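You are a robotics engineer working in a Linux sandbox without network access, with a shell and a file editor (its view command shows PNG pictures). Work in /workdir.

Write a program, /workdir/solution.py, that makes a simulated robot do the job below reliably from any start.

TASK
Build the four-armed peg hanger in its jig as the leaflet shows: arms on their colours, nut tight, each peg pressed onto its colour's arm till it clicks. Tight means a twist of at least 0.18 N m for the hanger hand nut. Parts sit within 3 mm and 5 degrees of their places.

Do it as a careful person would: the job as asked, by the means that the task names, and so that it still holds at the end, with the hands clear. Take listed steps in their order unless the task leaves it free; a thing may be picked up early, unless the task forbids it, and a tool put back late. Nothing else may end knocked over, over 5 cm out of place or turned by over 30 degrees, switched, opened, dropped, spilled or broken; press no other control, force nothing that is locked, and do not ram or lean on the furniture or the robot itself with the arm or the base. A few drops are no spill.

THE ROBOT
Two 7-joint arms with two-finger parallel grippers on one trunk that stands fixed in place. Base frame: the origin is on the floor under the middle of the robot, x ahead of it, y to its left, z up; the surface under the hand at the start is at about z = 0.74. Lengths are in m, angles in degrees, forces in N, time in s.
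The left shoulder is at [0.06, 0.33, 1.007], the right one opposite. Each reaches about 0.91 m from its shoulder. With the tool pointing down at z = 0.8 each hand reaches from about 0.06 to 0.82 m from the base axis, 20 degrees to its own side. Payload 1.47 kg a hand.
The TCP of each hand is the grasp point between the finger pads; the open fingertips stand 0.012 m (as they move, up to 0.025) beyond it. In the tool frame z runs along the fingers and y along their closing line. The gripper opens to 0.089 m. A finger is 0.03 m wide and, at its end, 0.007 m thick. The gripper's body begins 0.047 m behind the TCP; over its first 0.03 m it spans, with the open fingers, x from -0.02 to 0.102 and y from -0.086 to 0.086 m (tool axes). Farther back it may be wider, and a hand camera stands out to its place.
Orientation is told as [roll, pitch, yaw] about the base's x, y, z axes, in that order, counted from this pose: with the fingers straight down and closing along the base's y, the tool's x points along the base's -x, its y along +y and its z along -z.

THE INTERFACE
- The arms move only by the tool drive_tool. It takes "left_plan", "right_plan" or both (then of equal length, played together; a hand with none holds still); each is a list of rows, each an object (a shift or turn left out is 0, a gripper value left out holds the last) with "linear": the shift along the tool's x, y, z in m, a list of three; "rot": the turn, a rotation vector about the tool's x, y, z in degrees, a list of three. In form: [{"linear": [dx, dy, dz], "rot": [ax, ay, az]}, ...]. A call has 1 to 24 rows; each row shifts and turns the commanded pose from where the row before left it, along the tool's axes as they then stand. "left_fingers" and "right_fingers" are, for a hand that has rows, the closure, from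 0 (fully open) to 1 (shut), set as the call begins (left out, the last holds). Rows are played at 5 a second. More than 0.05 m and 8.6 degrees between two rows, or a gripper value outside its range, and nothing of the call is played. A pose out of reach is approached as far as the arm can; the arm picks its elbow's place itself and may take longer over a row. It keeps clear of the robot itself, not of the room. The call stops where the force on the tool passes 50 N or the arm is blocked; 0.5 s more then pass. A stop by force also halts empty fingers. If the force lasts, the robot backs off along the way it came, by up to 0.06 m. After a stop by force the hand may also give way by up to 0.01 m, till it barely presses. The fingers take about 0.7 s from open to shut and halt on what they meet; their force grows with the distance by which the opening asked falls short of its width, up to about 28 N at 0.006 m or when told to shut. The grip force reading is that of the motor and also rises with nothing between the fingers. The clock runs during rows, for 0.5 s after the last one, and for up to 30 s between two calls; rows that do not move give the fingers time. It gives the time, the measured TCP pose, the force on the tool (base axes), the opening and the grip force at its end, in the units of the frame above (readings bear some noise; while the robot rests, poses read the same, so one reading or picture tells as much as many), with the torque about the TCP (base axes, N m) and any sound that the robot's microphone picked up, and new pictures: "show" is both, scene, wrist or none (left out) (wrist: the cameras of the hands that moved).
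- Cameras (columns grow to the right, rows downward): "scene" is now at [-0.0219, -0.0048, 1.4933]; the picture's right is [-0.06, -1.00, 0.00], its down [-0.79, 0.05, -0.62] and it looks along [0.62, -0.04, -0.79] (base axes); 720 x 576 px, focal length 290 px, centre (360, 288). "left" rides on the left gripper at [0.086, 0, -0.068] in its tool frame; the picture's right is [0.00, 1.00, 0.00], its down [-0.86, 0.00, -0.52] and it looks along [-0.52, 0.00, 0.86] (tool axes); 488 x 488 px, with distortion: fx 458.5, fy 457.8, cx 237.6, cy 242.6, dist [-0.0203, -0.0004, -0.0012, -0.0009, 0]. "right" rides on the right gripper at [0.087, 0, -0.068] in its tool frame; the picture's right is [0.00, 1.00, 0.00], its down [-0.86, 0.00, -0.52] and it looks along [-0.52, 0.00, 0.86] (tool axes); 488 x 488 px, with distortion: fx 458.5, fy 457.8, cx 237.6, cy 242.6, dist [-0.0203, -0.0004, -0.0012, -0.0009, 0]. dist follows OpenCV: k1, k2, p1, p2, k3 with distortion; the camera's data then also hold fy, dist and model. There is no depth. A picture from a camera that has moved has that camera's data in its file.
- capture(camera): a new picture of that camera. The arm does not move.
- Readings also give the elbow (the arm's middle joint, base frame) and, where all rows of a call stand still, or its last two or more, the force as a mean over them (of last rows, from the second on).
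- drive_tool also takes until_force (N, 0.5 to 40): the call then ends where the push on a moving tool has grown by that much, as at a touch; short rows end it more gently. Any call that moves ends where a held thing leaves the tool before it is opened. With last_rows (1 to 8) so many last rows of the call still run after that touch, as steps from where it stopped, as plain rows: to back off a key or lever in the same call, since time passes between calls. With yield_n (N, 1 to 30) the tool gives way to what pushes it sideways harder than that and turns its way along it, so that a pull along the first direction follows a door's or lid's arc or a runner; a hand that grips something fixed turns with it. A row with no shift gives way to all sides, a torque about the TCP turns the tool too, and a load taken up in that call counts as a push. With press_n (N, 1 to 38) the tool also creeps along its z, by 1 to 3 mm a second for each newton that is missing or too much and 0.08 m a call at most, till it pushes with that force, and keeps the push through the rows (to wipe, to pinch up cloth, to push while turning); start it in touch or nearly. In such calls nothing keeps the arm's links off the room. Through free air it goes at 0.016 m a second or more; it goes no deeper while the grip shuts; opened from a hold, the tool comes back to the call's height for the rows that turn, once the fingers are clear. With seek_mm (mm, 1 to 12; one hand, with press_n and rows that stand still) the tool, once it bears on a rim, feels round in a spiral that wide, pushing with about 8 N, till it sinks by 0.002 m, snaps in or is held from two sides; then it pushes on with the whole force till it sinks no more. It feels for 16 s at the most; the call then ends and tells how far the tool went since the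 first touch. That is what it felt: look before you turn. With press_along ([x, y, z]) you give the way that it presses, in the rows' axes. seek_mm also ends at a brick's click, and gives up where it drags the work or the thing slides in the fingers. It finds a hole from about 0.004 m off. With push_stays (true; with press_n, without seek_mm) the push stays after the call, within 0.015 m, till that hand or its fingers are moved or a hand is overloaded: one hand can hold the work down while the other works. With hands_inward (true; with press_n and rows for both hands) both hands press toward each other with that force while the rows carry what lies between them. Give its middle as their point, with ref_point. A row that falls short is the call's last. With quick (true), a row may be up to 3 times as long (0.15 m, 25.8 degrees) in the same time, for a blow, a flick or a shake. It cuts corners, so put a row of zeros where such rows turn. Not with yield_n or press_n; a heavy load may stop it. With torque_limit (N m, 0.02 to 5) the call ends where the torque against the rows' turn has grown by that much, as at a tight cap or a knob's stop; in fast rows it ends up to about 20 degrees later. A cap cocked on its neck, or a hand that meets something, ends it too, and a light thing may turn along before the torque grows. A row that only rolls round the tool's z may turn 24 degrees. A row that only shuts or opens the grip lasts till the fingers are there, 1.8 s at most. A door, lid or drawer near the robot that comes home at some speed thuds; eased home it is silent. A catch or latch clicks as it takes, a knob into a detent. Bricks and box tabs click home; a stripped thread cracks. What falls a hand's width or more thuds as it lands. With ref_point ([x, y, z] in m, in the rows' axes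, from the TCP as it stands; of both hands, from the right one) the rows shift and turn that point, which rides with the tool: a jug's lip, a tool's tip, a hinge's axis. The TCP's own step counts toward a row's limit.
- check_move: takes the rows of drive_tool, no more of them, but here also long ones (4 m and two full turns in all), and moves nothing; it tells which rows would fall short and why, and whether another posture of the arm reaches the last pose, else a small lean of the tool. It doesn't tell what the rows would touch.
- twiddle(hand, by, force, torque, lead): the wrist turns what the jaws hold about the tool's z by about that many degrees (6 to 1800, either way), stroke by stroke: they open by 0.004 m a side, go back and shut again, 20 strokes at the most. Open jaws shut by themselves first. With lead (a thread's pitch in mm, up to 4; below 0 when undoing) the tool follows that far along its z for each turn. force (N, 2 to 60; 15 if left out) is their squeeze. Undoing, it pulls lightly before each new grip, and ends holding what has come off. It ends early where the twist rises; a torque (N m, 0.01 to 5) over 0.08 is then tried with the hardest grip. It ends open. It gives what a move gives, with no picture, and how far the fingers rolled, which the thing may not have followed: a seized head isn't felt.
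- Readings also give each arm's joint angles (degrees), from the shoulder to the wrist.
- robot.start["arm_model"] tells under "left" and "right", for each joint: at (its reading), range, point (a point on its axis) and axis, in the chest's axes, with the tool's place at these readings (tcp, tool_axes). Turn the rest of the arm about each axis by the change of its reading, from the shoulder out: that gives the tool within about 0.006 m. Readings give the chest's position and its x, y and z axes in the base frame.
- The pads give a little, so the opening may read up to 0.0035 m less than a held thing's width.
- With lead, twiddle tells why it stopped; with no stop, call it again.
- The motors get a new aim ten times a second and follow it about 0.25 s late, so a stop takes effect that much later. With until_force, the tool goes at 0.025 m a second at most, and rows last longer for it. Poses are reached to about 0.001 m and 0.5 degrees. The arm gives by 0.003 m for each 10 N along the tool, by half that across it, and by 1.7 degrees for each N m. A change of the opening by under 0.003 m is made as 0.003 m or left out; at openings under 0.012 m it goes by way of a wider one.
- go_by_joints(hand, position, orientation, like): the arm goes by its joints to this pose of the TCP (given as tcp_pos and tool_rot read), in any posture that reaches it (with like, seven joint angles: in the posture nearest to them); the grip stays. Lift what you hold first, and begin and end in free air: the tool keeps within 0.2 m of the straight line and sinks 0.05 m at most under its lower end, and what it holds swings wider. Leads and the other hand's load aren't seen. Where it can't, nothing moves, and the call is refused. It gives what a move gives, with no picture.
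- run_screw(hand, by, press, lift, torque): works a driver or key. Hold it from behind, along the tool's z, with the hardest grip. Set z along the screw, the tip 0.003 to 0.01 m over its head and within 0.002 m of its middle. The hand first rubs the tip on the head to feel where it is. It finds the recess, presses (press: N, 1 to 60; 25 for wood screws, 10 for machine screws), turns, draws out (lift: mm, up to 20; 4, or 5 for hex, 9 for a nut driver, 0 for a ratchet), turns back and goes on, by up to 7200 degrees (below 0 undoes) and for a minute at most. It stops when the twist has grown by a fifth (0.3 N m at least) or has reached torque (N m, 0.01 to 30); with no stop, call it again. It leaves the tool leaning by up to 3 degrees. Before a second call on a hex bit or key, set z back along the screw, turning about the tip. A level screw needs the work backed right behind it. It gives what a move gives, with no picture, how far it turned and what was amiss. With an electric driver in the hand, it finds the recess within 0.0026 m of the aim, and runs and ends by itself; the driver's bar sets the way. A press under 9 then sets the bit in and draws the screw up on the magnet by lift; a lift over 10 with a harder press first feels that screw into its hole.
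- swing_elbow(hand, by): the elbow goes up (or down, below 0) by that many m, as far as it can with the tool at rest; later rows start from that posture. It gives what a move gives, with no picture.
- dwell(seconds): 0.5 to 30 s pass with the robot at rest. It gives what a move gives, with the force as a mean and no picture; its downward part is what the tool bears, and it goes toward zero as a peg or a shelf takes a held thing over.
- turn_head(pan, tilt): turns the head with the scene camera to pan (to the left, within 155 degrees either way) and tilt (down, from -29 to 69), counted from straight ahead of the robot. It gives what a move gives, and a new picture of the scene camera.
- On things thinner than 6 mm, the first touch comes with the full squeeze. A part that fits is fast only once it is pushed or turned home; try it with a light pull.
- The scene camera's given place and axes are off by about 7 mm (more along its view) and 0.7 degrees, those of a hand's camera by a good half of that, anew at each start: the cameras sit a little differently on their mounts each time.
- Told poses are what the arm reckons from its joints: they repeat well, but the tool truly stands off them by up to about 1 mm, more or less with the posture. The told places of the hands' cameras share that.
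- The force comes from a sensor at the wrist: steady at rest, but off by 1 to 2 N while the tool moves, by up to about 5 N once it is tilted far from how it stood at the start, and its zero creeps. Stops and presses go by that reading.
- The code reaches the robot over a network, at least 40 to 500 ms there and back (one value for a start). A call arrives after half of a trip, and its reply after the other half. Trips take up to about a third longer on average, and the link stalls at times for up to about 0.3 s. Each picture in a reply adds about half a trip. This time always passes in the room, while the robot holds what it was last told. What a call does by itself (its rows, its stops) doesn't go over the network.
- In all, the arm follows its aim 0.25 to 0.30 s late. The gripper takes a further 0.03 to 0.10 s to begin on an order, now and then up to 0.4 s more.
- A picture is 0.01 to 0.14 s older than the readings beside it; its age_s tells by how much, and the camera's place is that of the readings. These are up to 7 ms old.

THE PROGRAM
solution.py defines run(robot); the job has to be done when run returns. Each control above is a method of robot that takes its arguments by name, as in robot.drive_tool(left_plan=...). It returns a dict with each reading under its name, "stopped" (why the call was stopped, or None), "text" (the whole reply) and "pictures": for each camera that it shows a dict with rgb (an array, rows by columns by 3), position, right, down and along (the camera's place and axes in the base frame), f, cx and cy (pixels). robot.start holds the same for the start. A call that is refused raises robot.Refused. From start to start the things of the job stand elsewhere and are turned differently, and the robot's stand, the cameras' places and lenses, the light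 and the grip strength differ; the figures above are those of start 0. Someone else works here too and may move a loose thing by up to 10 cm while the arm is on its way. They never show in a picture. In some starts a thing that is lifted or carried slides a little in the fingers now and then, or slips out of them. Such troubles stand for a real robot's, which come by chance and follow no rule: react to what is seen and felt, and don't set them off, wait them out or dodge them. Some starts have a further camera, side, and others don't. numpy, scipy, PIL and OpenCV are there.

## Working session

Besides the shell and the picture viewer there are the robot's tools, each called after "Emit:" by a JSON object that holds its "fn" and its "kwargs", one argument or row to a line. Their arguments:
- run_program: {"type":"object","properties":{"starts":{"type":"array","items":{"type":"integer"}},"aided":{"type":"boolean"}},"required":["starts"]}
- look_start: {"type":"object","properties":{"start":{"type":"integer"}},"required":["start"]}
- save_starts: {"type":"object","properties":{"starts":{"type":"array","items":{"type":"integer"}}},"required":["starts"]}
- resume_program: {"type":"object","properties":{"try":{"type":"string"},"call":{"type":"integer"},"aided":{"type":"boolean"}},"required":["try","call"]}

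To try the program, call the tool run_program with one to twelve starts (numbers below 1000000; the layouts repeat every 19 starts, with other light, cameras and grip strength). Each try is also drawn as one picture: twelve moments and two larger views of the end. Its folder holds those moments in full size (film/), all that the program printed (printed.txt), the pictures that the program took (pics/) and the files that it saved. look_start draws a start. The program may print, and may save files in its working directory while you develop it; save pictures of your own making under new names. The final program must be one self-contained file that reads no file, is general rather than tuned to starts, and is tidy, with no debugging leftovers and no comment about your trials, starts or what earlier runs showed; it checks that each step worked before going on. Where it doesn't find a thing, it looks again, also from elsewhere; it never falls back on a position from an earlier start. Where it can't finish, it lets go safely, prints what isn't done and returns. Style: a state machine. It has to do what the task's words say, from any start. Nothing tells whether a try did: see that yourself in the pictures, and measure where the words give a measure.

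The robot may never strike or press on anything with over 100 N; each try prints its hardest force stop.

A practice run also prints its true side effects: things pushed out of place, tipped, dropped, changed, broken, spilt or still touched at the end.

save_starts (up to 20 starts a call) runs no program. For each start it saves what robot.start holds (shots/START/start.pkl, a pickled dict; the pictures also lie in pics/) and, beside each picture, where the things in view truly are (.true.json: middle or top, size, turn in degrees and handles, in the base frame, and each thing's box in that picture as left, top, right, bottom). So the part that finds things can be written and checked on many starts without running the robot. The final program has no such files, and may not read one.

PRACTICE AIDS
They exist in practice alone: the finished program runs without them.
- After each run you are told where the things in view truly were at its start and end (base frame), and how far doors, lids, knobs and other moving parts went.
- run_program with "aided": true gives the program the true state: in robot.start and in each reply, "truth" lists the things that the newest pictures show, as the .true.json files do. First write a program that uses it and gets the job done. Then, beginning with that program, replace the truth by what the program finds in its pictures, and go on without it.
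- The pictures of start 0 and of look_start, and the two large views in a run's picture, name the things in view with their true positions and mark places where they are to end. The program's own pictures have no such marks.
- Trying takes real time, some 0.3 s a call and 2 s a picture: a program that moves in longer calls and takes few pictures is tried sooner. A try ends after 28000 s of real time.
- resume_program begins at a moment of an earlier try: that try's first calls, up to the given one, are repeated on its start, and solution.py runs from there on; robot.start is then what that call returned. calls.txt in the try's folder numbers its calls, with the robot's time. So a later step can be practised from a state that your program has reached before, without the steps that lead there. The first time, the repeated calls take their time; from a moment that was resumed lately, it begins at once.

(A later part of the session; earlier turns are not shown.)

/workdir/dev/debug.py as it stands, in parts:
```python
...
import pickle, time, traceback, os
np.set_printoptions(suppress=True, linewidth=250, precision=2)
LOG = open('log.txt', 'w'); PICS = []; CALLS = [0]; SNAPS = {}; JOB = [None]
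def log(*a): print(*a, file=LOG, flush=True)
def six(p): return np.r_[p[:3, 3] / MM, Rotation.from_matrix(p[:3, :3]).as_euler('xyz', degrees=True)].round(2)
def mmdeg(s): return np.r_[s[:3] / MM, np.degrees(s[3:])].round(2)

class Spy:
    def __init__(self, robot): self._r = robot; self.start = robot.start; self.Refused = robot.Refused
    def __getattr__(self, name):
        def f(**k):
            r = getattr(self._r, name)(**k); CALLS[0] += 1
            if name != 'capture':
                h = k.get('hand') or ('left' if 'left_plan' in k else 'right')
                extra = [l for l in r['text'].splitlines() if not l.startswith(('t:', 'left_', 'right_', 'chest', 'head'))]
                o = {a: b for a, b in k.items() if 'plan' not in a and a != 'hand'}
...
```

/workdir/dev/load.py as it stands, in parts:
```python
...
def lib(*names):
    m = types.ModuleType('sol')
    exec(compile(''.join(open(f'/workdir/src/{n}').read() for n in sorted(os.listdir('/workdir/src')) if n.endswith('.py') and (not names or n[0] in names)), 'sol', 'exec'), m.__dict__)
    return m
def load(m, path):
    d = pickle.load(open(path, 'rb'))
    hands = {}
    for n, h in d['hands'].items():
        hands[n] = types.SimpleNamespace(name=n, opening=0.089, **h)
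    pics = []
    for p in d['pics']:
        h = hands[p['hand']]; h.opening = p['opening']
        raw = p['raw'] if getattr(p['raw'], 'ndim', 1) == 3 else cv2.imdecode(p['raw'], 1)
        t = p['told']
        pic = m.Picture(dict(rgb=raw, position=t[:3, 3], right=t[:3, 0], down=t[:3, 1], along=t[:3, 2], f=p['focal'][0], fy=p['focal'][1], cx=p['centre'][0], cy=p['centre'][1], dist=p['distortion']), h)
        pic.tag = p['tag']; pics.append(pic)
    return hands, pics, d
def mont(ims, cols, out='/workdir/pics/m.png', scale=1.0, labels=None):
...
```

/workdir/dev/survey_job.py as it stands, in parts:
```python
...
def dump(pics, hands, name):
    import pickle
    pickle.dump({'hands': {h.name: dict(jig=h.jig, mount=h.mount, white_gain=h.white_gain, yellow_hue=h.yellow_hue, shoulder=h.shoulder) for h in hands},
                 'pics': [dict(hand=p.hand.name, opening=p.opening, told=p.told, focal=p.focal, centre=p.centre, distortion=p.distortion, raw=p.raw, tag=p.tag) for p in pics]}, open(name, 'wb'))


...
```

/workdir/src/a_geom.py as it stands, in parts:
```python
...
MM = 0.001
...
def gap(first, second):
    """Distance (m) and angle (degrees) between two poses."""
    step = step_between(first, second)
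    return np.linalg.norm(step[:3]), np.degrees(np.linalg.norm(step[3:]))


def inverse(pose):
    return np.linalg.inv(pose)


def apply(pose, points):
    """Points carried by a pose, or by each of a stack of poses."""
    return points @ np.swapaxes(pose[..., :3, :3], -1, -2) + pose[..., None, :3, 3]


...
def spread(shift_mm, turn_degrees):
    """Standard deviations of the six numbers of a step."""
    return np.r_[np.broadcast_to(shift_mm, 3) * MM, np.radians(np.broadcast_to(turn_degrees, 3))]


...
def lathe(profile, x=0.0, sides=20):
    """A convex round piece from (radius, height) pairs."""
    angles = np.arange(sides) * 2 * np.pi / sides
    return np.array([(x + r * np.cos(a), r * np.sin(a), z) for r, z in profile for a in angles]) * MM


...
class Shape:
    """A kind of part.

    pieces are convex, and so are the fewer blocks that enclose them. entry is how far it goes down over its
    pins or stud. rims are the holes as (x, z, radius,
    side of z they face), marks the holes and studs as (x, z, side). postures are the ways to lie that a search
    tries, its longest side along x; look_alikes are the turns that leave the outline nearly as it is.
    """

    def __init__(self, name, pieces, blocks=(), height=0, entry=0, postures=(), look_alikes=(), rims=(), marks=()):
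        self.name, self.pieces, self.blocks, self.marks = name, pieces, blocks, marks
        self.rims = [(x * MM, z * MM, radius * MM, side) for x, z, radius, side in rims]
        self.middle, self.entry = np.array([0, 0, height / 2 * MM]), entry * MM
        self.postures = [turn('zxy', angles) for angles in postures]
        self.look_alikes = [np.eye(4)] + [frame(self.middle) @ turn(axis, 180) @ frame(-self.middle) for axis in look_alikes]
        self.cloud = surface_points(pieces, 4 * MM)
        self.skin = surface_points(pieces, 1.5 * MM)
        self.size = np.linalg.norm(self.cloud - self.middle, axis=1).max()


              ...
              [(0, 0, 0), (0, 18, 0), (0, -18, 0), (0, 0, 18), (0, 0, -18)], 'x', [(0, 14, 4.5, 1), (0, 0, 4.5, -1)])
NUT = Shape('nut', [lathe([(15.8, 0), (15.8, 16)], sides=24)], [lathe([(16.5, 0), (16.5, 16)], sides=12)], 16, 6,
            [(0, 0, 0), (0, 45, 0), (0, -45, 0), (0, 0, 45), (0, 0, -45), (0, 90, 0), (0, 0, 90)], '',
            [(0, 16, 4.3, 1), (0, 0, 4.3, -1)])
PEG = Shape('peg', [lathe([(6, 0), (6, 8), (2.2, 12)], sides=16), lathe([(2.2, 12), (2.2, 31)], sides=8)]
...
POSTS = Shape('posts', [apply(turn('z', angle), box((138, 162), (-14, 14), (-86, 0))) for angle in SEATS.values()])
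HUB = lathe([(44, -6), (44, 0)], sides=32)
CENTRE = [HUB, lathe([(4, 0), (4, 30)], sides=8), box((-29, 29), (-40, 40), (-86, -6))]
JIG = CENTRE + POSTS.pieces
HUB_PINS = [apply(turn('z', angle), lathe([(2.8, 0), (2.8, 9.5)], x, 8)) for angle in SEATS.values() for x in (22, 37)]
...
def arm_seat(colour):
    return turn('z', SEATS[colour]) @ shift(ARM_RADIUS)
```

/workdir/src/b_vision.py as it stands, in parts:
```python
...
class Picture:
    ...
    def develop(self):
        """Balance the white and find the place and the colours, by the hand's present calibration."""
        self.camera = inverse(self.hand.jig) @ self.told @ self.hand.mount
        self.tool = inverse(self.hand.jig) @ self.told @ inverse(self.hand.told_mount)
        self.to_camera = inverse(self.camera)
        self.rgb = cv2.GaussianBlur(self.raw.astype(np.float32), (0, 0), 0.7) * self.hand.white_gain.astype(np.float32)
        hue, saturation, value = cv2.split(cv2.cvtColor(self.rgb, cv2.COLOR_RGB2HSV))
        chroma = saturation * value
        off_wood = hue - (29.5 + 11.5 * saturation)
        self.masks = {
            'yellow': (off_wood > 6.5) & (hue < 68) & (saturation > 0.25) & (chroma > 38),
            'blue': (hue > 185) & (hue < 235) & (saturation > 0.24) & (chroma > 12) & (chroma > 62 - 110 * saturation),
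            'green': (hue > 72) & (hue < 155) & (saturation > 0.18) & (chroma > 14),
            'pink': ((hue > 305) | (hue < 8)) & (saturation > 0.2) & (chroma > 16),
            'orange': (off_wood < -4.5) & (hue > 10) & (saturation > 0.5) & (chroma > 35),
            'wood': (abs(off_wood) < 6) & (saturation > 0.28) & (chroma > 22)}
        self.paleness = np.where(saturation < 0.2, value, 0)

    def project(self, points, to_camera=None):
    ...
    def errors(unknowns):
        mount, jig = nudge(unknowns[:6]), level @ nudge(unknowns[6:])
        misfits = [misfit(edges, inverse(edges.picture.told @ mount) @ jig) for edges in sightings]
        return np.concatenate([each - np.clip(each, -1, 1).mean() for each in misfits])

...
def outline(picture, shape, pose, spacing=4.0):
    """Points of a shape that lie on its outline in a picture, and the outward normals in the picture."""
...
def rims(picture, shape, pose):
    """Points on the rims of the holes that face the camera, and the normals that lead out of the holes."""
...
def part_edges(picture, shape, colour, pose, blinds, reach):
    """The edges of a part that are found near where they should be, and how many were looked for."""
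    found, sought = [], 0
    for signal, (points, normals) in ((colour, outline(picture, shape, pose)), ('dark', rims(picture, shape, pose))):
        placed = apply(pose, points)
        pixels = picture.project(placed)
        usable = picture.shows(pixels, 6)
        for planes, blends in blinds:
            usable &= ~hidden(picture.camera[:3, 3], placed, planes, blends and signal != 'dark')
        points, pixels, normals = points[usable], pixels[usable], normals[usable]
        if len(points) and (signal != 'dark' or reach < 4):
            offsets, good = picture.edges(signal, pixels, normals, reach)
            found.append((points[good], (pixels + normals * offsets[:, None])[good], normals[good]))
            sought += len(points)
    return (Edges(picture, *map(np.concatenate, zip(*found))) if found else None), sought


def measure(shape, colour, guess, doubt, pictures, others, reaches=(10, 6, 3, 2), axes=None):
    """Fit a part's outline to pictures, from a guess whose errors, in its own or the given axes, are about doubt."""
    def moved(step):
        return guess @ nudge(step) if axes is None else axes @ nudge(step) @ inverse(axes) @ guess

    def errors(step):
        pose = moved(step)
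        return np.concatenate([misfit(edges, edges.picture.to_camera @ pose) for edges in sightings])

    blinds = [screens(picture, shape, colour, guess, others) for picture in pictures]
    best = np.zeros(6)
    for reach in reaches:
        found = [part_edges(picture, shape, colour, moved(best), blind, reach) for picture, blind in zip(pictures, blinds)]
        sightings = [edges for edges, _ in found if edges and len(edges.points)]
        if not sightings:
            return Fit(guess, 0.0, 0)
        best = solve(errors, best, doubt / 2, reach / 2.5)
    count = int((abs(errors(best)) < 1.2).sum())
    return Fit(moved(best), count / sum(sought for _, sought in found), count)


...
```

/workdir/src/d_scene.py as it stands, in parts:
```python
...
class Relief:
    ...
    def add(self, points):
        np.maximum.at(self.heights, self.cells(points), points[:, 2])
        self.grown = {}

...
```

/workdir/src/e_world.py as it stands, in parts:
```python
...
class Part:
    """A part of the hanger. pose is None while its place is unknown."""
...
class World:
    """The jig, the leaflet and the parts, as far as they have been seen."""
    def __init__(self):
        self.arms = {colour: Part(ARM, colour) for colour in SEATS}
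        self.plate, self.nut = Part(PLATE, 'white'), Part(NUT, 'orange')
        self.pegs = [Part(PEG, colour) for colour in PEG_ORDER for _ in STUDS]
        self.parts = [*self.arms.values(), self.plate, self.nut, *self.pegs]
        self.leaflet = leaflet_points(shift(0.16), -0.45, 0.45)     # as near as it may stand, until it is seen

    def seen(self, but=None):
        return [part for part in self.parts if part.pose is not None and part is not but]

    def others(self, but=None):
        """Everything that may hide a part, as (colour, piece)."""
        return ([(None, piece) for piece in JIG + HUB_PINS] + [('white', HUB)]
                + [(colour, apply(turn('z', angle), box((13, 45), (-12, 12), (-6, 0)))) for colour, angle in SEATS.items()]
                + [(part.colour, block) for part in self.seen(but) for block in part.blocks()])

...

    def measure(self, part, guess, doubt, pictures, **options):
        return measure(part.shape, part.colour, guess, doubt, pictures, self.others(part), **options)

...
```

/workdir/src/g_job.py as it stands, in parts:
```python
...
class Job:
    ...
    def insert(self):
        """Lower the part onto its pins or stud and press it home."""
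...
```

```bash
cd /workdir && python3 - <<'E'
s=open('dev/load.py').read()
s=s.replace("h = hands[p['hand']]; h.opening = p['opening']","h = hands[p['hand']]; h.opening = p['opening']; h.told = lambda p=p: p['told_tool']")
s+='''
np.set_printoptions(suppress=True, linewidth=250, precision=2)
from scipy.spatial.transform import Rotation
def six(p): return np.r_[p[:3, 3] * 1000, Rotation.from_matrix(p[:3, :3]).as_euler('xyz', degrees=True)].round(2)
def world_at(m, d, key):
    w = m.World(); s = pickle.loads(d['snaps'][key]); w.leaflet = d['leaflet']
    for p, v in zip(w.parts, s['parts']): p.__dict__.update(v)
    return w, s
def draw(m, pic, shape, pose, im=None, col=(255, 255, 255), z=1):
    im = cv2.resize(pic.raw, None, fx=z, fy=z, interpolation=cv2.INTER_CUBIC) if im is None else im
    pts, _ = m.outline(pic, shape, pose, 2.0); r, _ = m.rims(pic, shape, pose)
    for u in pic.project(m.apply(pose, np.r_[pts, r])): cv2.circle(im, tuple(np.rint((u + .5) * z - .5).astype(int).tolist()), 0, col, -1)
    return im
'''
open('dev/load.py','w').write(s)
E
cat > dev/t1.py <<'E'
import sys; sys.path.insert(0,'dev')
from load import *
m=lib(); hands,pics,d=load(m,'runs/008_start2/dump.pkl')
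w,s=world_at(m,d,(254,'next_step'))
for i in (58,59,60,63,64,65,67):
  for c,a in w.arms.items():
    f=w.measure(a,m.arm_seat(c),m.FLAT,[pics[i]])
    if f.count>30: print(i,pics[i].tag,c,round(f.support,2),f.count,six(m.inverse(m.arm_seat(c))@f.pose))
ims=[draw(m,pics[i],m.NUT,d['measures'][k]['fit'][0],z=2) for k,me in enumerate(d['measures']) for i in me['pics'][:1] if me['part']==5 and i in (61,)]
ims+=[cv2.resize(pics[i].raw,None,fx=2,fy=2) for i in (64,)]
mont(ims,2)
E
python3 dev/t1.py
```

```text
63 deliver yellow 0.94 61 [ 0.02 -0.31 -0.03  0.01 -0.03  1.19]
63 deliver blue 1.0 35 [-0.01 -1.28 -0.    0.    0.   -0.45]
63 deliver green 0.98 61 [-0.55  0.23 -0.01 -0.    0.01  0.23]
63 deliver pink 1.0 78 [ 0.03 -0.45 -0.03 -0.01 -0.02 -0.31]
64 tighten yellow 1.0 90 [-1.53  0.13 -0.02 -0.    0.02  1.18]
64 tighten blue 1.0 68 [-0.06  2.42 -0.01 -0.   -0.    1.41]
64 tighten green 1.0 48 [-0.04  2.2   0.    0.02  0.    1.02]
64 tighten pink 0.98 57 [ 0.   -0.78 -0.01  0.   -0.    0.6 ]
67 deliver pink 0.92 133 [ 0.52 -0.59  0.03 -0.   -0.02  0.6 ]
```

View /workdir/pics/m.png

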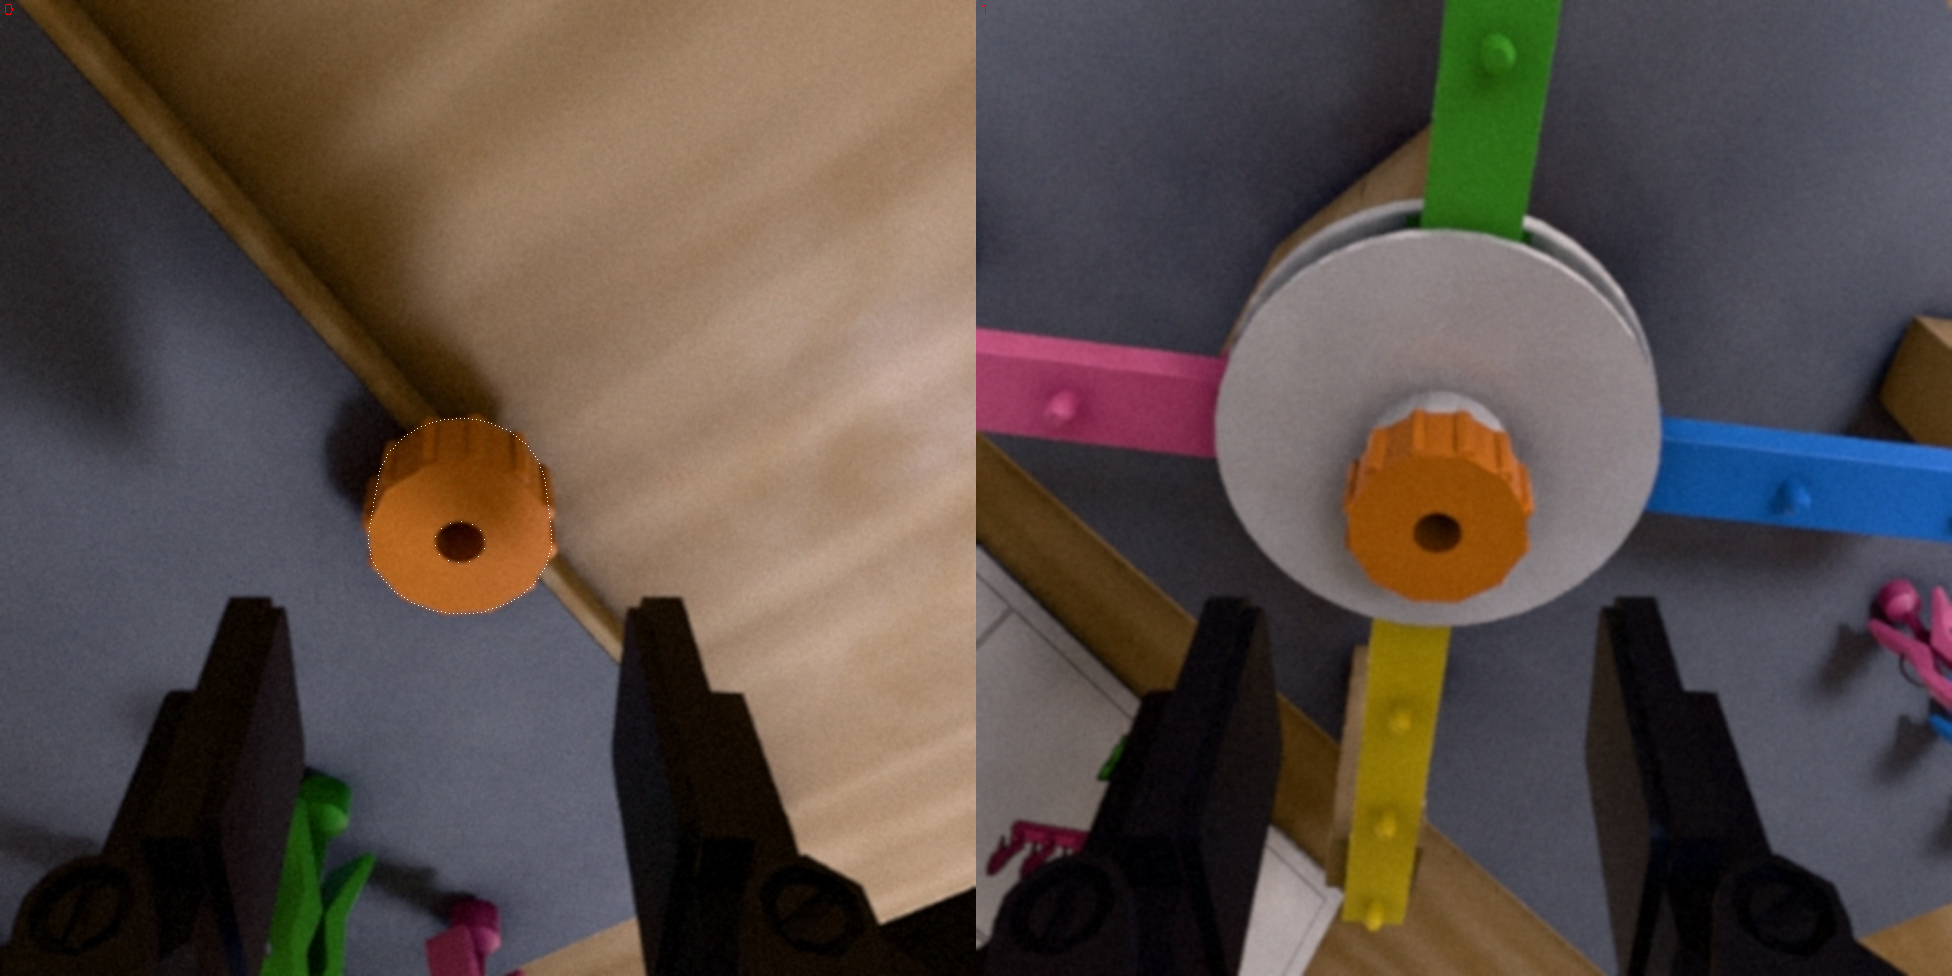

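```bash
cd /workdir && grep -v "recognise" runs/008_start2/log.txt | sed -e 's/ [a-z]* joints allow a turn about[^|]*//g' | cut -c1-420 | grep -A4 -B1 "press_n" | sed -n '1,22p'; grep -A8 "#2[23][0-9].*press_n" runs/008_start2/log.txt | sed -e 's/ [a-z]* joints allow a turn about[^|]*//g' | cut -c1-200
```

```text
    #95 t157.8 l 4 {'until_force': 3} [0.3837, -0.107, 0.8681] F [-0.5, 0.1, 0.2] T [-0.01, -0.08, -0.02] w 0.018 28.3
    #96 t158.8 l 2 {'press_n': 6, 'press_along': [-0.2445, 0.0015, 0.9696]} [0.3841, -0.1076, 0.8676] F [-1.4, 1.5, 7.0] T [0.07, 0.0, -0.03] w 0.018 28.3
    #97 t160.5 l 2 {'left_fingers': 0.696629213483146} [0.384, -0.1074, 0.8676] F [-0.3, 0.3, 0.1] T [-0.02, -0.07, -0.02] w 0.0268 0.1
    #98 t161.6 l 2  [0.3815, -0.1099, 0.8775] F [-0.6, 0.2, 0.4] T [-0.03, -0.1, -0.03] w 0.0268 0.0
    #99 t162.6 l 2  [0.3752, -0.1145, 0.9072] F [-0.6, 0.6, -0.4] T [-0.06, -0.11, -0.04] w 0.0268 0.0
  short -0.76 
--
    #127 t209.8 r 4 {'until_force': 3} [0.4088, 0.0223, 0.8655] F [0.3, 0.1, 0.5] T [0.0, 0.0, 0.03] w 0.018 27.8
    #128 t210.8 r 2 {'press_n': 6, 'press_along': [0.0034, -0.0002, 1.0]} [0.4098, 0.0231, 0.8651] F [-1.3, -2.0, 7.5] T [-0.12, -0.16, -0.07] w 0.018 28.0
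    #129 t212.5 r 2 {'right_fingers': 0.696629213483146} [0.4097, 0.023, 0.8651] F [0.2, -0.2, -0.1] T [0.04, 0.04, 0.02] w 0.0268 0.1
    #130 t213.7 r 3  [0.4087, 0.0226, 0.8751] F [0.1, 0.1, -0.2] T [-0.02, 0.02, 0.01] w 0.0268 0.0
    #131 t214.8 r 2  [0.4084, 0.0224, 0.9069] F [0.2, -0.1, 0.1] T [0.03, 0.03, 0.02] w 0.0268 0.0
  short -1.28 
--
    #156 t257.8 r 4 {'until_force': 3} [0.5242, 0.0329, 0.8654] F [0.3, 0.0, 0.5] T [-0.02, 0.07, 0.01] w 0.018 27.5| stopped in row 4 (right hand): the force on the tool changed by as much as was asked; the commanded pose now lies on the row's line, as far along as the tool got
    #157 t258.8 r 2 {'press_n': 6, 'press_along': [-0.0035, -0.0017, 1.0]} [0.5245, 0.0331, 0.8652] F [-1.9, -1.6, 6.6] T [-0.09, 0.16, -0.01] w 0.018 27.7
    #158 t260.4 r 2 {'right_fingers': 0.696629213483146} [0.5243, 0.0331, 0.8653] F [0.3, 0.0, 0.1] T [0.02, 0.04, 0.01] w 0.0268 0.1
    #159 t261.7 r 3  [0.5243, 0.0326, 0.8748] F [0.1, -0.1, 0.2] T [0.03, 0.02, 0.01] w 0.0268 0.1
    #160 t262.7 r 2  [0.5244, 0.0324, 0.9068] F [0.2, 0.0, 0.0] T [0.01, 0.02, 0.0] w 0.0268 0.0
  short -0.4 
--
    #188 t300.5 r 4 {'until_force': 3} [0.5242, -0.0937, 0.866] F [0.1, 0.2, 0.9] T [-0.02, -0.03, 0.01] w 0.018 28.3
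```

```bash
cd /workdir && python3 -c "
import sys; sys.path.insert(0,'dev')
from load import *
import glob
ims=[(255*(cv2.imread(f)[...,::-1]/255.)**0.55).astype(np.uint8) for f in ['runs/008_start2/film/05_134s.png',glob.glob('shots/12/pics/*scene.png')[0]]]
print(ims[0].shape)
mont(ims,2)
"; cat shots/12/pics/*scene.json;  cat shots/2/pics/*scene.json
```

```text
(400, 640, 3)
{"position": [-0.0309, 0.0003, 1.4828], "right": [0.0035, -1.0, 0.0], "down": [-0.8636, -0.0031, -0.5042], "along": [0.5042, 0.0018, -0.8636], "f": 342.4, "cx": 360.0, "cy": 288.0, "age_s": 0.043}{"position": [-0.0274, -0.001, 1.4865], "right": [-0.0141, -0.9999, 0.0], "down": [-0.8372, 0.0118, -0.5468], "along": [0.5467, -0.0077, -0.8373], "f": 298.6, "cx": 360.0, "cy": 288.0, "age_s": 0.028}
```

View /workdir/pics/m.png

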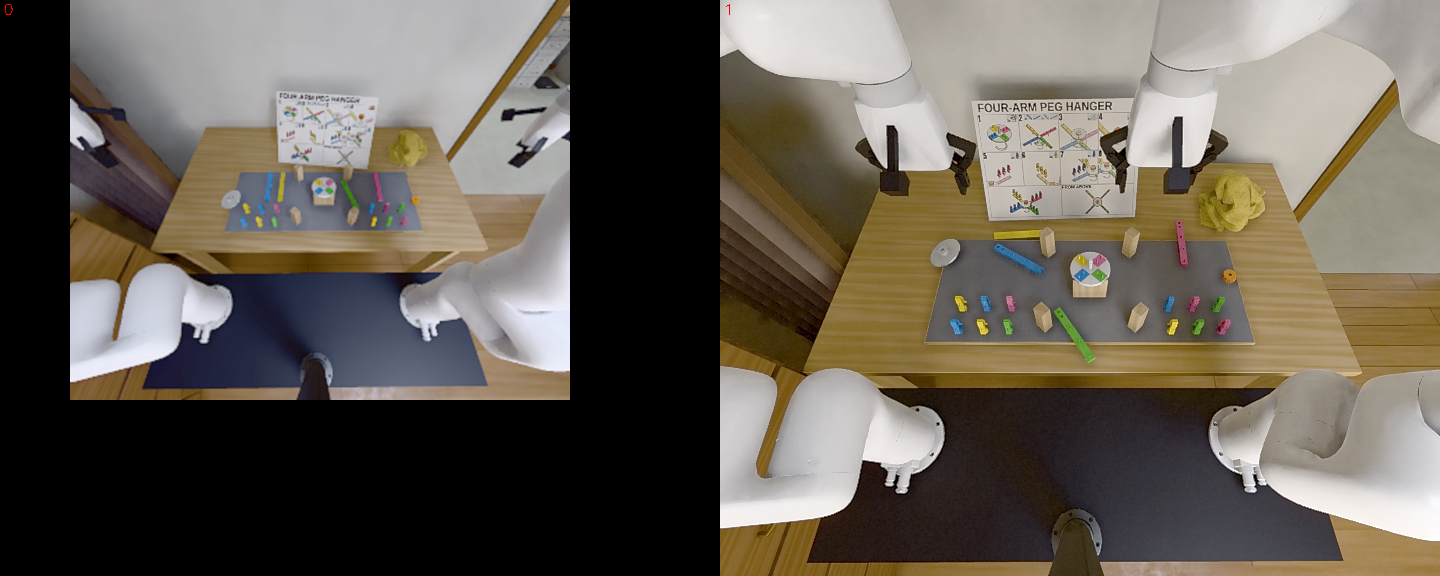

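```bash
cd /workdir && python3 - <<'E'
import re
def sub(path, old, new, n=1):
    s=open(path).read(); assert s.count(old)>=1, (path, old[:60]); open(path,'w').write(s.replace(old,new) if n==0 else s.replace(old,new,n))
A,B,C,D,Ew,F='src/a_geom.py src/b_vision.py src/c_robot.py src/d_scene.py src/e_world.py src/f_plan.py'.split()
sub(A,'''    pieces are convex, and so are the fewer blocks that enclose them. entry is how far it goes down over its
    pins or stud. rims are the holes as (x, z, radius,
    side of z they face), marks the holes and studs as (x, z, side). postures are the ways to lie that a search
    tries, its longest side along x; look_alikes are the turns that leave the outline nearly as it is.
    """

    def __init__(self, name, pieces, blocks=(), height=0, entry=0, postures=(), look_alikes=(), rims=(), marks=()):
        self.name, self.pieces, self.blocks, self.marks = name, pieces, blocks, marks
''','''    pieces are convex, and so are the fewer blocks that enclose them; ribs may stand off them by roughness. entry
    is how far the part goes down over its pins or stud. postures are the ways to lie that a search tries, with
    the longest side along x; look_alikes are the turns that leave the outline nearly as it is. rims are the
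    holes as (x, z, radius, side of z that they face), marks the holes and studs as (x, z, side).
    """

    def __init__(self, name, pieces, blocks=(), height=0, entry=0, postures=(), look_alikes=(), rims=(), marks=(),
                 roughness=0.0):
        self.name, self.pieces, self.blocks, self.marks = name, pieces, blocks, marks
        self.roughness = roughness * MM
''')
sub(A,"NUT = Shape('nut', [lathe([(15.8, 0), (15.8, 16)], sides=24)], [lathe([(16.5, 0), (16.5, 16)], sides=12)], 16, 6,",
"NUT = Shape('nut', [lathe([(15.1, 0), (15.6, 2), (15.6, 14), (15.1, 16)], sides=24)],\n            [lathe([(16.5, 0), (16.5, 16)], sides=12)], 16, 6,")
sub(A,"[(0, 16, 4.3, 1), (0, 0, 4.3, -1)])","[(0, 16, 4, 1), (0, 0, 4, -1)], roughness=0.5)")
sub(A,'''HUB = lathe([(44, -6), (44, 0)], sides=32)
CENTRE = [HUB, ''','''HUB = Shape('hub', [lathe([(44, -6), (44, 0)], sides=48)], [lathe([(44.5, -6), (44.5, 0)])])
CENTRE = [*HUB.pieces, ''')
sub(B,'''    best = np.zeros(6)
    for reach in reaches:
        found''','''    best = np.zeros(6)
    slack = shape.roughness * max(picture.focal[0] / gap(picture.camera, guess)[0] for picture in pictures)
    for reach in np.add(reaches, round(slack)):
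        found''')
sub(B,"count = int((abs(errors(best)) < 1.2).sum())","count = int((abs(errors(best)) < 1.2 + slack).sum())")
sub(B,"(signal != 'dark' or reach < 4)","(signal != 'dark' or reach < 5)")
sub(Ew,'''        self.plate, self.nut =''','''        self.hub = Part(HUB, 'white')
        self.hub.pose = np.eye(4)
        self.plate, self.nut =''')
sub(Ew,"return [part for part in self.parts if part.pose is not None and part is not but]","return [part for part in (self.hub, *self.parts) if part.pose is not None and part is not but]")
sub(Ew,"for piece in JIG + HUB_PINS] + [('white', HUB)]","for piece in JIG + HUB_PINS]")
sub(Ew,'''    def measure(self, part, guess, doubt, pictures, **options):
        return measure(part.shape, part.colour, guess, doubt, pictures, self.others(part), **options)''',
'''    def measure(self, part, guess, doubt, pictures, blinds=(), **options):
        return measure(part.shape, part.colour, guess, doubt, pictures, self.others(part) + list(blinds), **options)''')
E
cat > dev/t2.py <<'E'
import sys; sys.path.insert(0,'dev')
from load import *
m=lib(); ims=[]
for run in sys.argv[1:]:
  hands,pics,d=load(m,f'runs/{run}/dump.pkl')
  for me in d['measures']:
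    if me['part']==5 and 'axes' not in me['o']:
        w=m.World()
        for p,q in zip(w.parts,me['poses']): p.pose=q
        f=w.measure(w.nut,me['guess'],me['doubt'],[pics[i] for i in me['pics']],**me['o'])
        print('nut',me['pics'],'old',round(me['fit'][1],2),six(me['fit'][0])[:3],'new',round(f.support,2),f.count,six(f.pose)[:3])
  for key in d['snaps']:
    if key[1]=='insert':
        w,s=world_at(m,d,key); part=w.parts[s['part']]
        i=max(k for k,p in enumerate(d['pics']) if p['call']<=key[0]); pic=pics[i]
        held=pic.tool@m.inverse(s['grasp'][0]); bl=[(part.colour,m.apply(held,b)) for b in part.shape.blocks]
        mark={m.ARM:w.hub,m.PLATE:w.hub,m.NUT:w.plate}.get(part.shape) or w.arms[part.colour]
        f=w.measure(mark,mark.pose,m.spread((2,2,.1),(.1,.1,2)),[pic],blinds=bl,reaches=(8,4,2))
        print(run,part,i,round(f.support,2),f.count,six(f.pose)-six(mark.pose),'short',)
        ims.append(draw(m,pic,mark.shape,f.pose,col=(255,0,0)))
mont(ims,4)
E
python3 dev/t2.py 008_start1 008_start2
```

```text
nut [58, 59, 60] old 0.63 [  47.5  -362.95  -85.76] new 0.55 128 [  47.47 -362.91  -85.93]
nut [61] old 0.36 [  47.5  -363.02  -85.76] new 0.49 48 [  48.56 -362.44  -85.74]
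008_start1 green arm 28 0.61 30 [-1.98 -1.44  0.   -0.    0.   -0.1 ] short
008_start1 blue arm 35 0.36 28 [-0.82  1.63  0.01  0.    0.    0.08] short
008_start1 yellow arm 42 0.0 0 [0. 0. 0. 0. 0. 0.] short
008_start1 pink arm 49 0.45 28 [ 1.6  -1.68  0.01 -0.   -0.    0.01] short
008_start1 white clamp plate 56 0.0 0 [0. 0. 0. 0. 0. 0.] short
nut [8, 10, 11, 9] old 0.78 [ -15.54 -377.02  -85.96] new 0.77 136 [ -15.72 -376.92  -85.94]
nut [58, 59, 60] old 0.58 [ -15.81 -377.    -85.81] new 0.55 127 [ -15.95 -376.86  -85.88]
nut [61] old 0.6 [ -15.97 -376.69  -85.8 ] new 0.55 48 [ -16.46 -376.34  -85.78]
008_start2 green arm 28 0.64 41 [-1.68 -1.51  0.   -0.    0.    0.05] short
008_start2 blue arm 35 0.36 31 [-1.34  1.14  0.01  0.    0.    0.04] short
008_start2 yellow arm 42 0.0 0 [0. 0. 0. 0. 0. 0.] short
008_start2 pink arm 49 0.0 0 [0. 0. 0. 0. 0. 0.] short
008_start2 white clamp plate 56 0.64 43 [-1.92 -1.77  0.   -0.    0.    0.15] short
008_start2 orange nut 63 0.98 45 [ 0.12  0.22 -0.01  0.    0.   -0.08] short
008_start2 pink peg 67 1.0 132 [-0.19 -0.39  0.   -0.01  0.    0.42] short
```

View /workdir/pics/m.png

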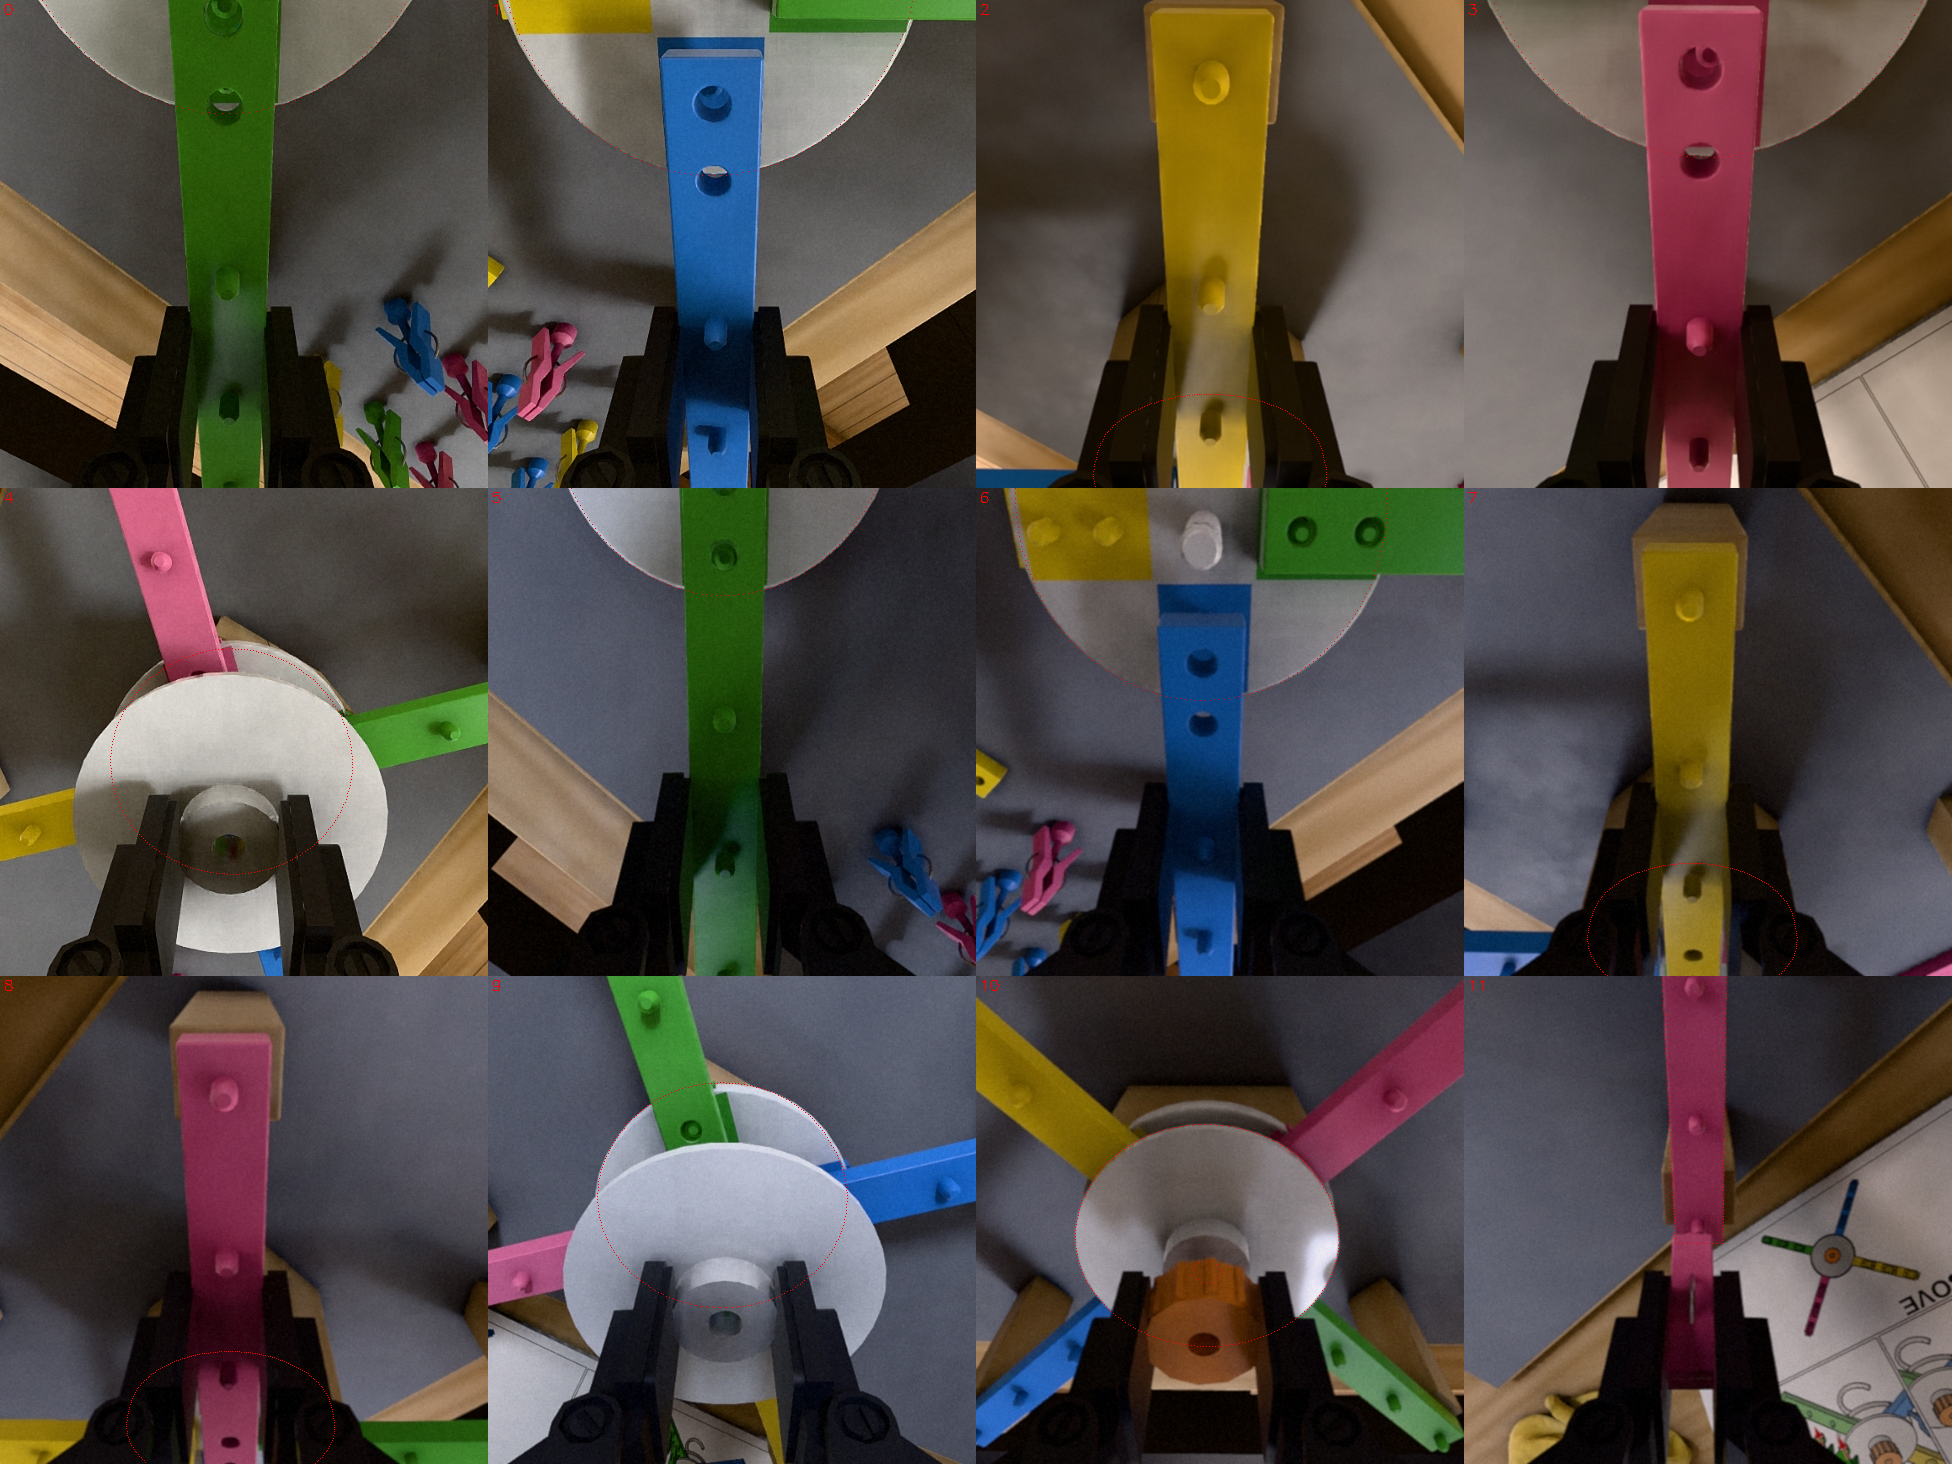

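```bash
cd /workdir && cat > dev/t3.py <<'E'
import sys; sys.path.insert(0,'dev')
from load import *
m=lib(); ims=[]
for run in sys.argv[1:]:
  hands,pics,d=load(m,f'runs/{run}/dump.pkl')
  w=m.World()
  for R in (45,45.5,46,46.5):
    for T in (4,6,8,10):
      S=m.Shape('h',[m.lathe([(R,-T),(R,0)],sides=48)])
      f=m.measure(S,'white',np.eye(4),m.spread((1,1,.1),(.1,.1,1)),pics[1:5],[],reaches=(6,3,2))
      print(R,T,round(f.support,2),six(f.pose)[:2],end=' | ')
    print()
  for me in d['measures']:
    if me['part']==5 and 'axes' not in me['o'] and len(me['pics'])<4:
      for i in me['pics']:
        p=pics[i]; pose=me['fit'][0]; z=4
        im=draw(m,p,m.NUT,pose,z=z)
        e,n=m.part_edges(p,m.NUT,'orange',pose,[],4)
        for u in e.targets: cv2.circle(im,tuple(np.rint((u+.5)*z-.5).astype(int).tolist()),2,(0,255,0),-1)
        mk=cv2.resize(p.masks['orange'].astype(np.uint8),None,fx=z,fy=z,interpolation=0)
        cv2.drawContours(im,cv2.findContours(mk,cv2.RETR_LIST,1)[0],-1,(0,200,255),1)
        c=(p.project(m.apply(pose,m.NUT.middle[None]))[0]*z).astype(int)
        ims.append(im[c[1]-230:c[1]+230,c[0]-230:c[0]+230])
mont(ims,4)
E
python3 dev/t3.py 008_start1 008_start2
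```

```text
45 4 0.4 [-0.64 -0.3 ] | 45 6 0.36 [0.28 0.15] | 45 8 0.37 [-0.18 -0.15] | 45 10 0.47 [-0.07 -0.  ] | 
45.5 4 0.64 [ 0.   -0.04] | 45.5 6 0.62 [-0.08 -0.08] | 45.5 8 0.74 [-0.07 -0.06] | 45.5 10 0.77 [ 0.06 -0.06] | 
46 4 0.71 [-0.01 -0.13] | 46 6 0.86 [ 0.   -0.09] | 46 8 0.83 [ 0.04 -0.17] | 46 10 0.72 [-0.03 -0.12] | 
46.5 4 0.42 [0.07 0.15] | 46.5 6 0.42 [ 0.04 -0.01] | 46.5 8 0.42 [-0.58 -0.54] | 46.5 10 0.39 [-0.73 -0.5 ] | 
45 4 0.43 [-0.55 -0.22] | 45 6 0.46 [-0.75 -0.35] | 45 8 0.43 [-0.24 -0.69] | 45 10 0.5 [0.01 0.04] | 
45.5 4 0.68 [-0.06 -0.11] | 45.5 6 0.66 [ 0.09 -0.11] | 45.5 8 0.83 [ 0.06 -0.04] | 45.5 10 0.81 [ 0.12 -0.01] | 
46 4 0.73 [ 0.02 -0.09] | 46 6 0.9 [ 0.02 -0.03] | 46 8 0.88 [-0.02 -0.02] | 46 10 0.71 [-0.03 -0.11] | 
46.5 4 0.55 [0.04 0.55] | 46.5 6 0.53 [0.27 0.35] | 46.5 8 0.44 [0.15 0.74] | 46.5 10 0.37 [0.13 0.75] | 
```

View /workdir/pics/m.png

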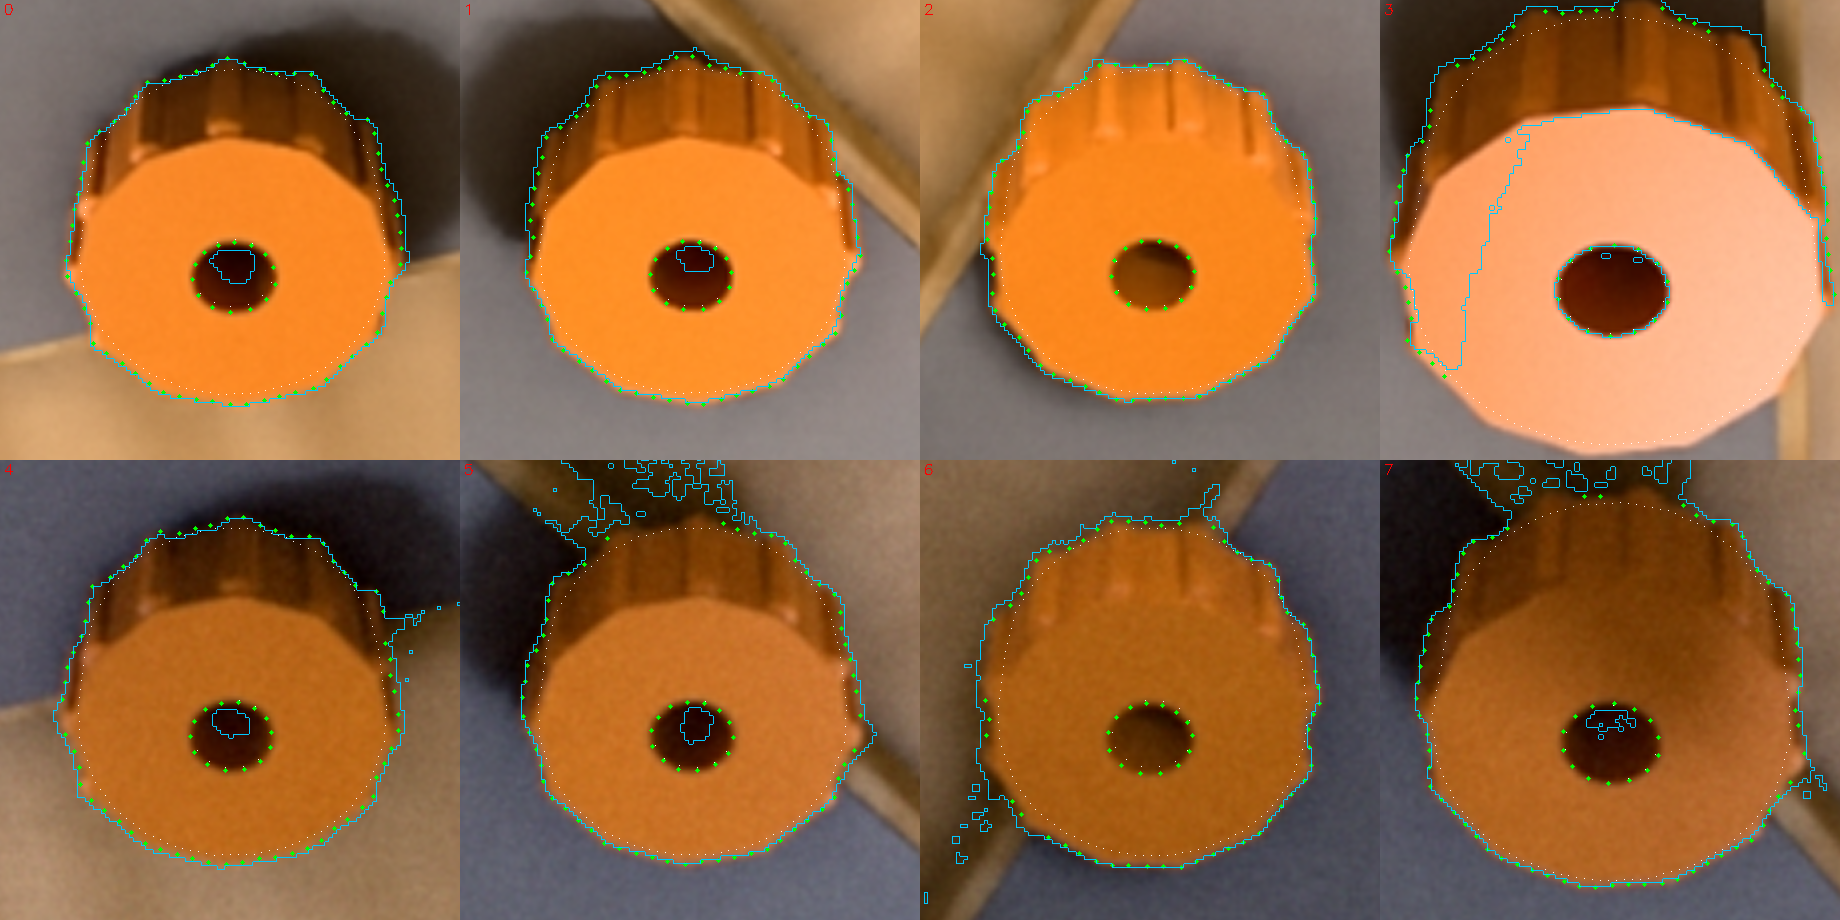

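```bash
cd /workdir && cat > dev/ed.py <<'E'
def sub(path, old, new, n=1):
    s=open(path).read(); assert s.count(old)>=1, (path, old[:70]); open(path,'w').write(s.replace(old,new) if n==0 else s.replace(old,new,n))
A,B,C,D,W,F,G=['/workdir/src/'+x for x in 'a_geom.py b_vision.py c_robot.py d_scene.py e_world.py f_plan.py g_job.py'.split()]
DBG='/workdir/dev/debug.py'
E
python3 - <<'E'
import sys; sys.path.insert(0,'dev')
from ed import *
sub(A,"[(15.1, 0), (15.6, 2), (15.6, 14), (15.1, 16)]","[(15.9, 0), (16.7, 1.5), (16.7, 14.5), (15.9, 16)]")
sub(A,"[lathe([(16.5, 0), (16.5, 16)], sides=12)], 16, 6,","[lathe([(17.5, 0), (17.5, 16)], sides=12)], 16, 6,")
sub(A,"[lathe([(44, -6), (44, 0)], sides=48)], [lathe([(44.5, -6), (44.5, 0)])]","[lathe([(45.8, -7), (45.8, 0)], sides=48)], [lathe([(46.3, -7), (46.3, 0)])]")
sub(B,"'orange': (off_wood < -4.5) & (hue > 10) & (saturation > 0.5) & (chroma > 35),",
      "'orange': (off_wood < np.where(saturation > 0.5, -4.5, -11)) & (hue > 10) & (saturation > 0.27) & (chroma > 35),")
E
python3 dev/t2.py 008_start1 008_start2
```

```text
nut [58, 59, 60] old 0.63 [  47.5  -362.95  -85.76] new 1.0 240 [  47.51 -363.02  -85.68]
nut [61] old 0.36 [  47.5  -363.02  -85.76] new 0.85 87 [  47.36 -363.07  -85.73]
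008_start1 green arm 28 1.0 46 [-0.42  0.04 -0.    0.   -0.    0.11] short
008_start1 blue arm 35 0.82 60 [ 0.78 -0.2  -0.01 -0.    0.    0.06] short
008_start1 yellow arm 42 0.0 0 [0. 0. 0. 0. 0. 0.] short
008_start1 pink arm 49 0.98 57 [ 0.04 -0.13 -0.01 -0.    0.    0.15] short
008_start1 white clamp plate 56 0.98 51 [ 0.51 -0.9   0.   -0.   -0.   -0.19] short
nut [8, 10, 11, 9] old 0.78 [ -15.54 -377.02  -85.96] new 0.96 177 [ -15.54 -377.05  -85.89]
nut [58, 59, 60] old 0.58 [ -15.81 -377.    -85.81] new 0.98 238 [ -15.75 -377.    -85.71]
nut [61] old 0.6 [ -15.97 -376.69  -85.8 ] new 0.95 86 [ -15.94 -376.67  -85.8 ]
008_start2 green arm 28 1.0 60 [-0.13  0.   -0.01  0.   -0.    0.1 ] short
008_start2 blue arm 35 0.8 70 [ 0.   -1.03 -0.01 -0.    0.    0.05] short
008_start2 yellow arm 42 0.0 0 [0. 0. 0. 0. 0. 0.] short
008_start2 pink arm 49 0.0 0 [0. 0. 0. 0. 0. 0.] short
008_start2 white clamp plate 56 0.97 39 [-0.25 -0.17  0.    0.    0.    0.03] short
008_start2 orange nut 63 0.97 37 [ 0.2   0.22 -0.01  0.    0.   -0.08] short
008_start2 pink peg 67 1.0 132 [-0.19 -0.39  0.   -0.01  0.    0.42] short
```

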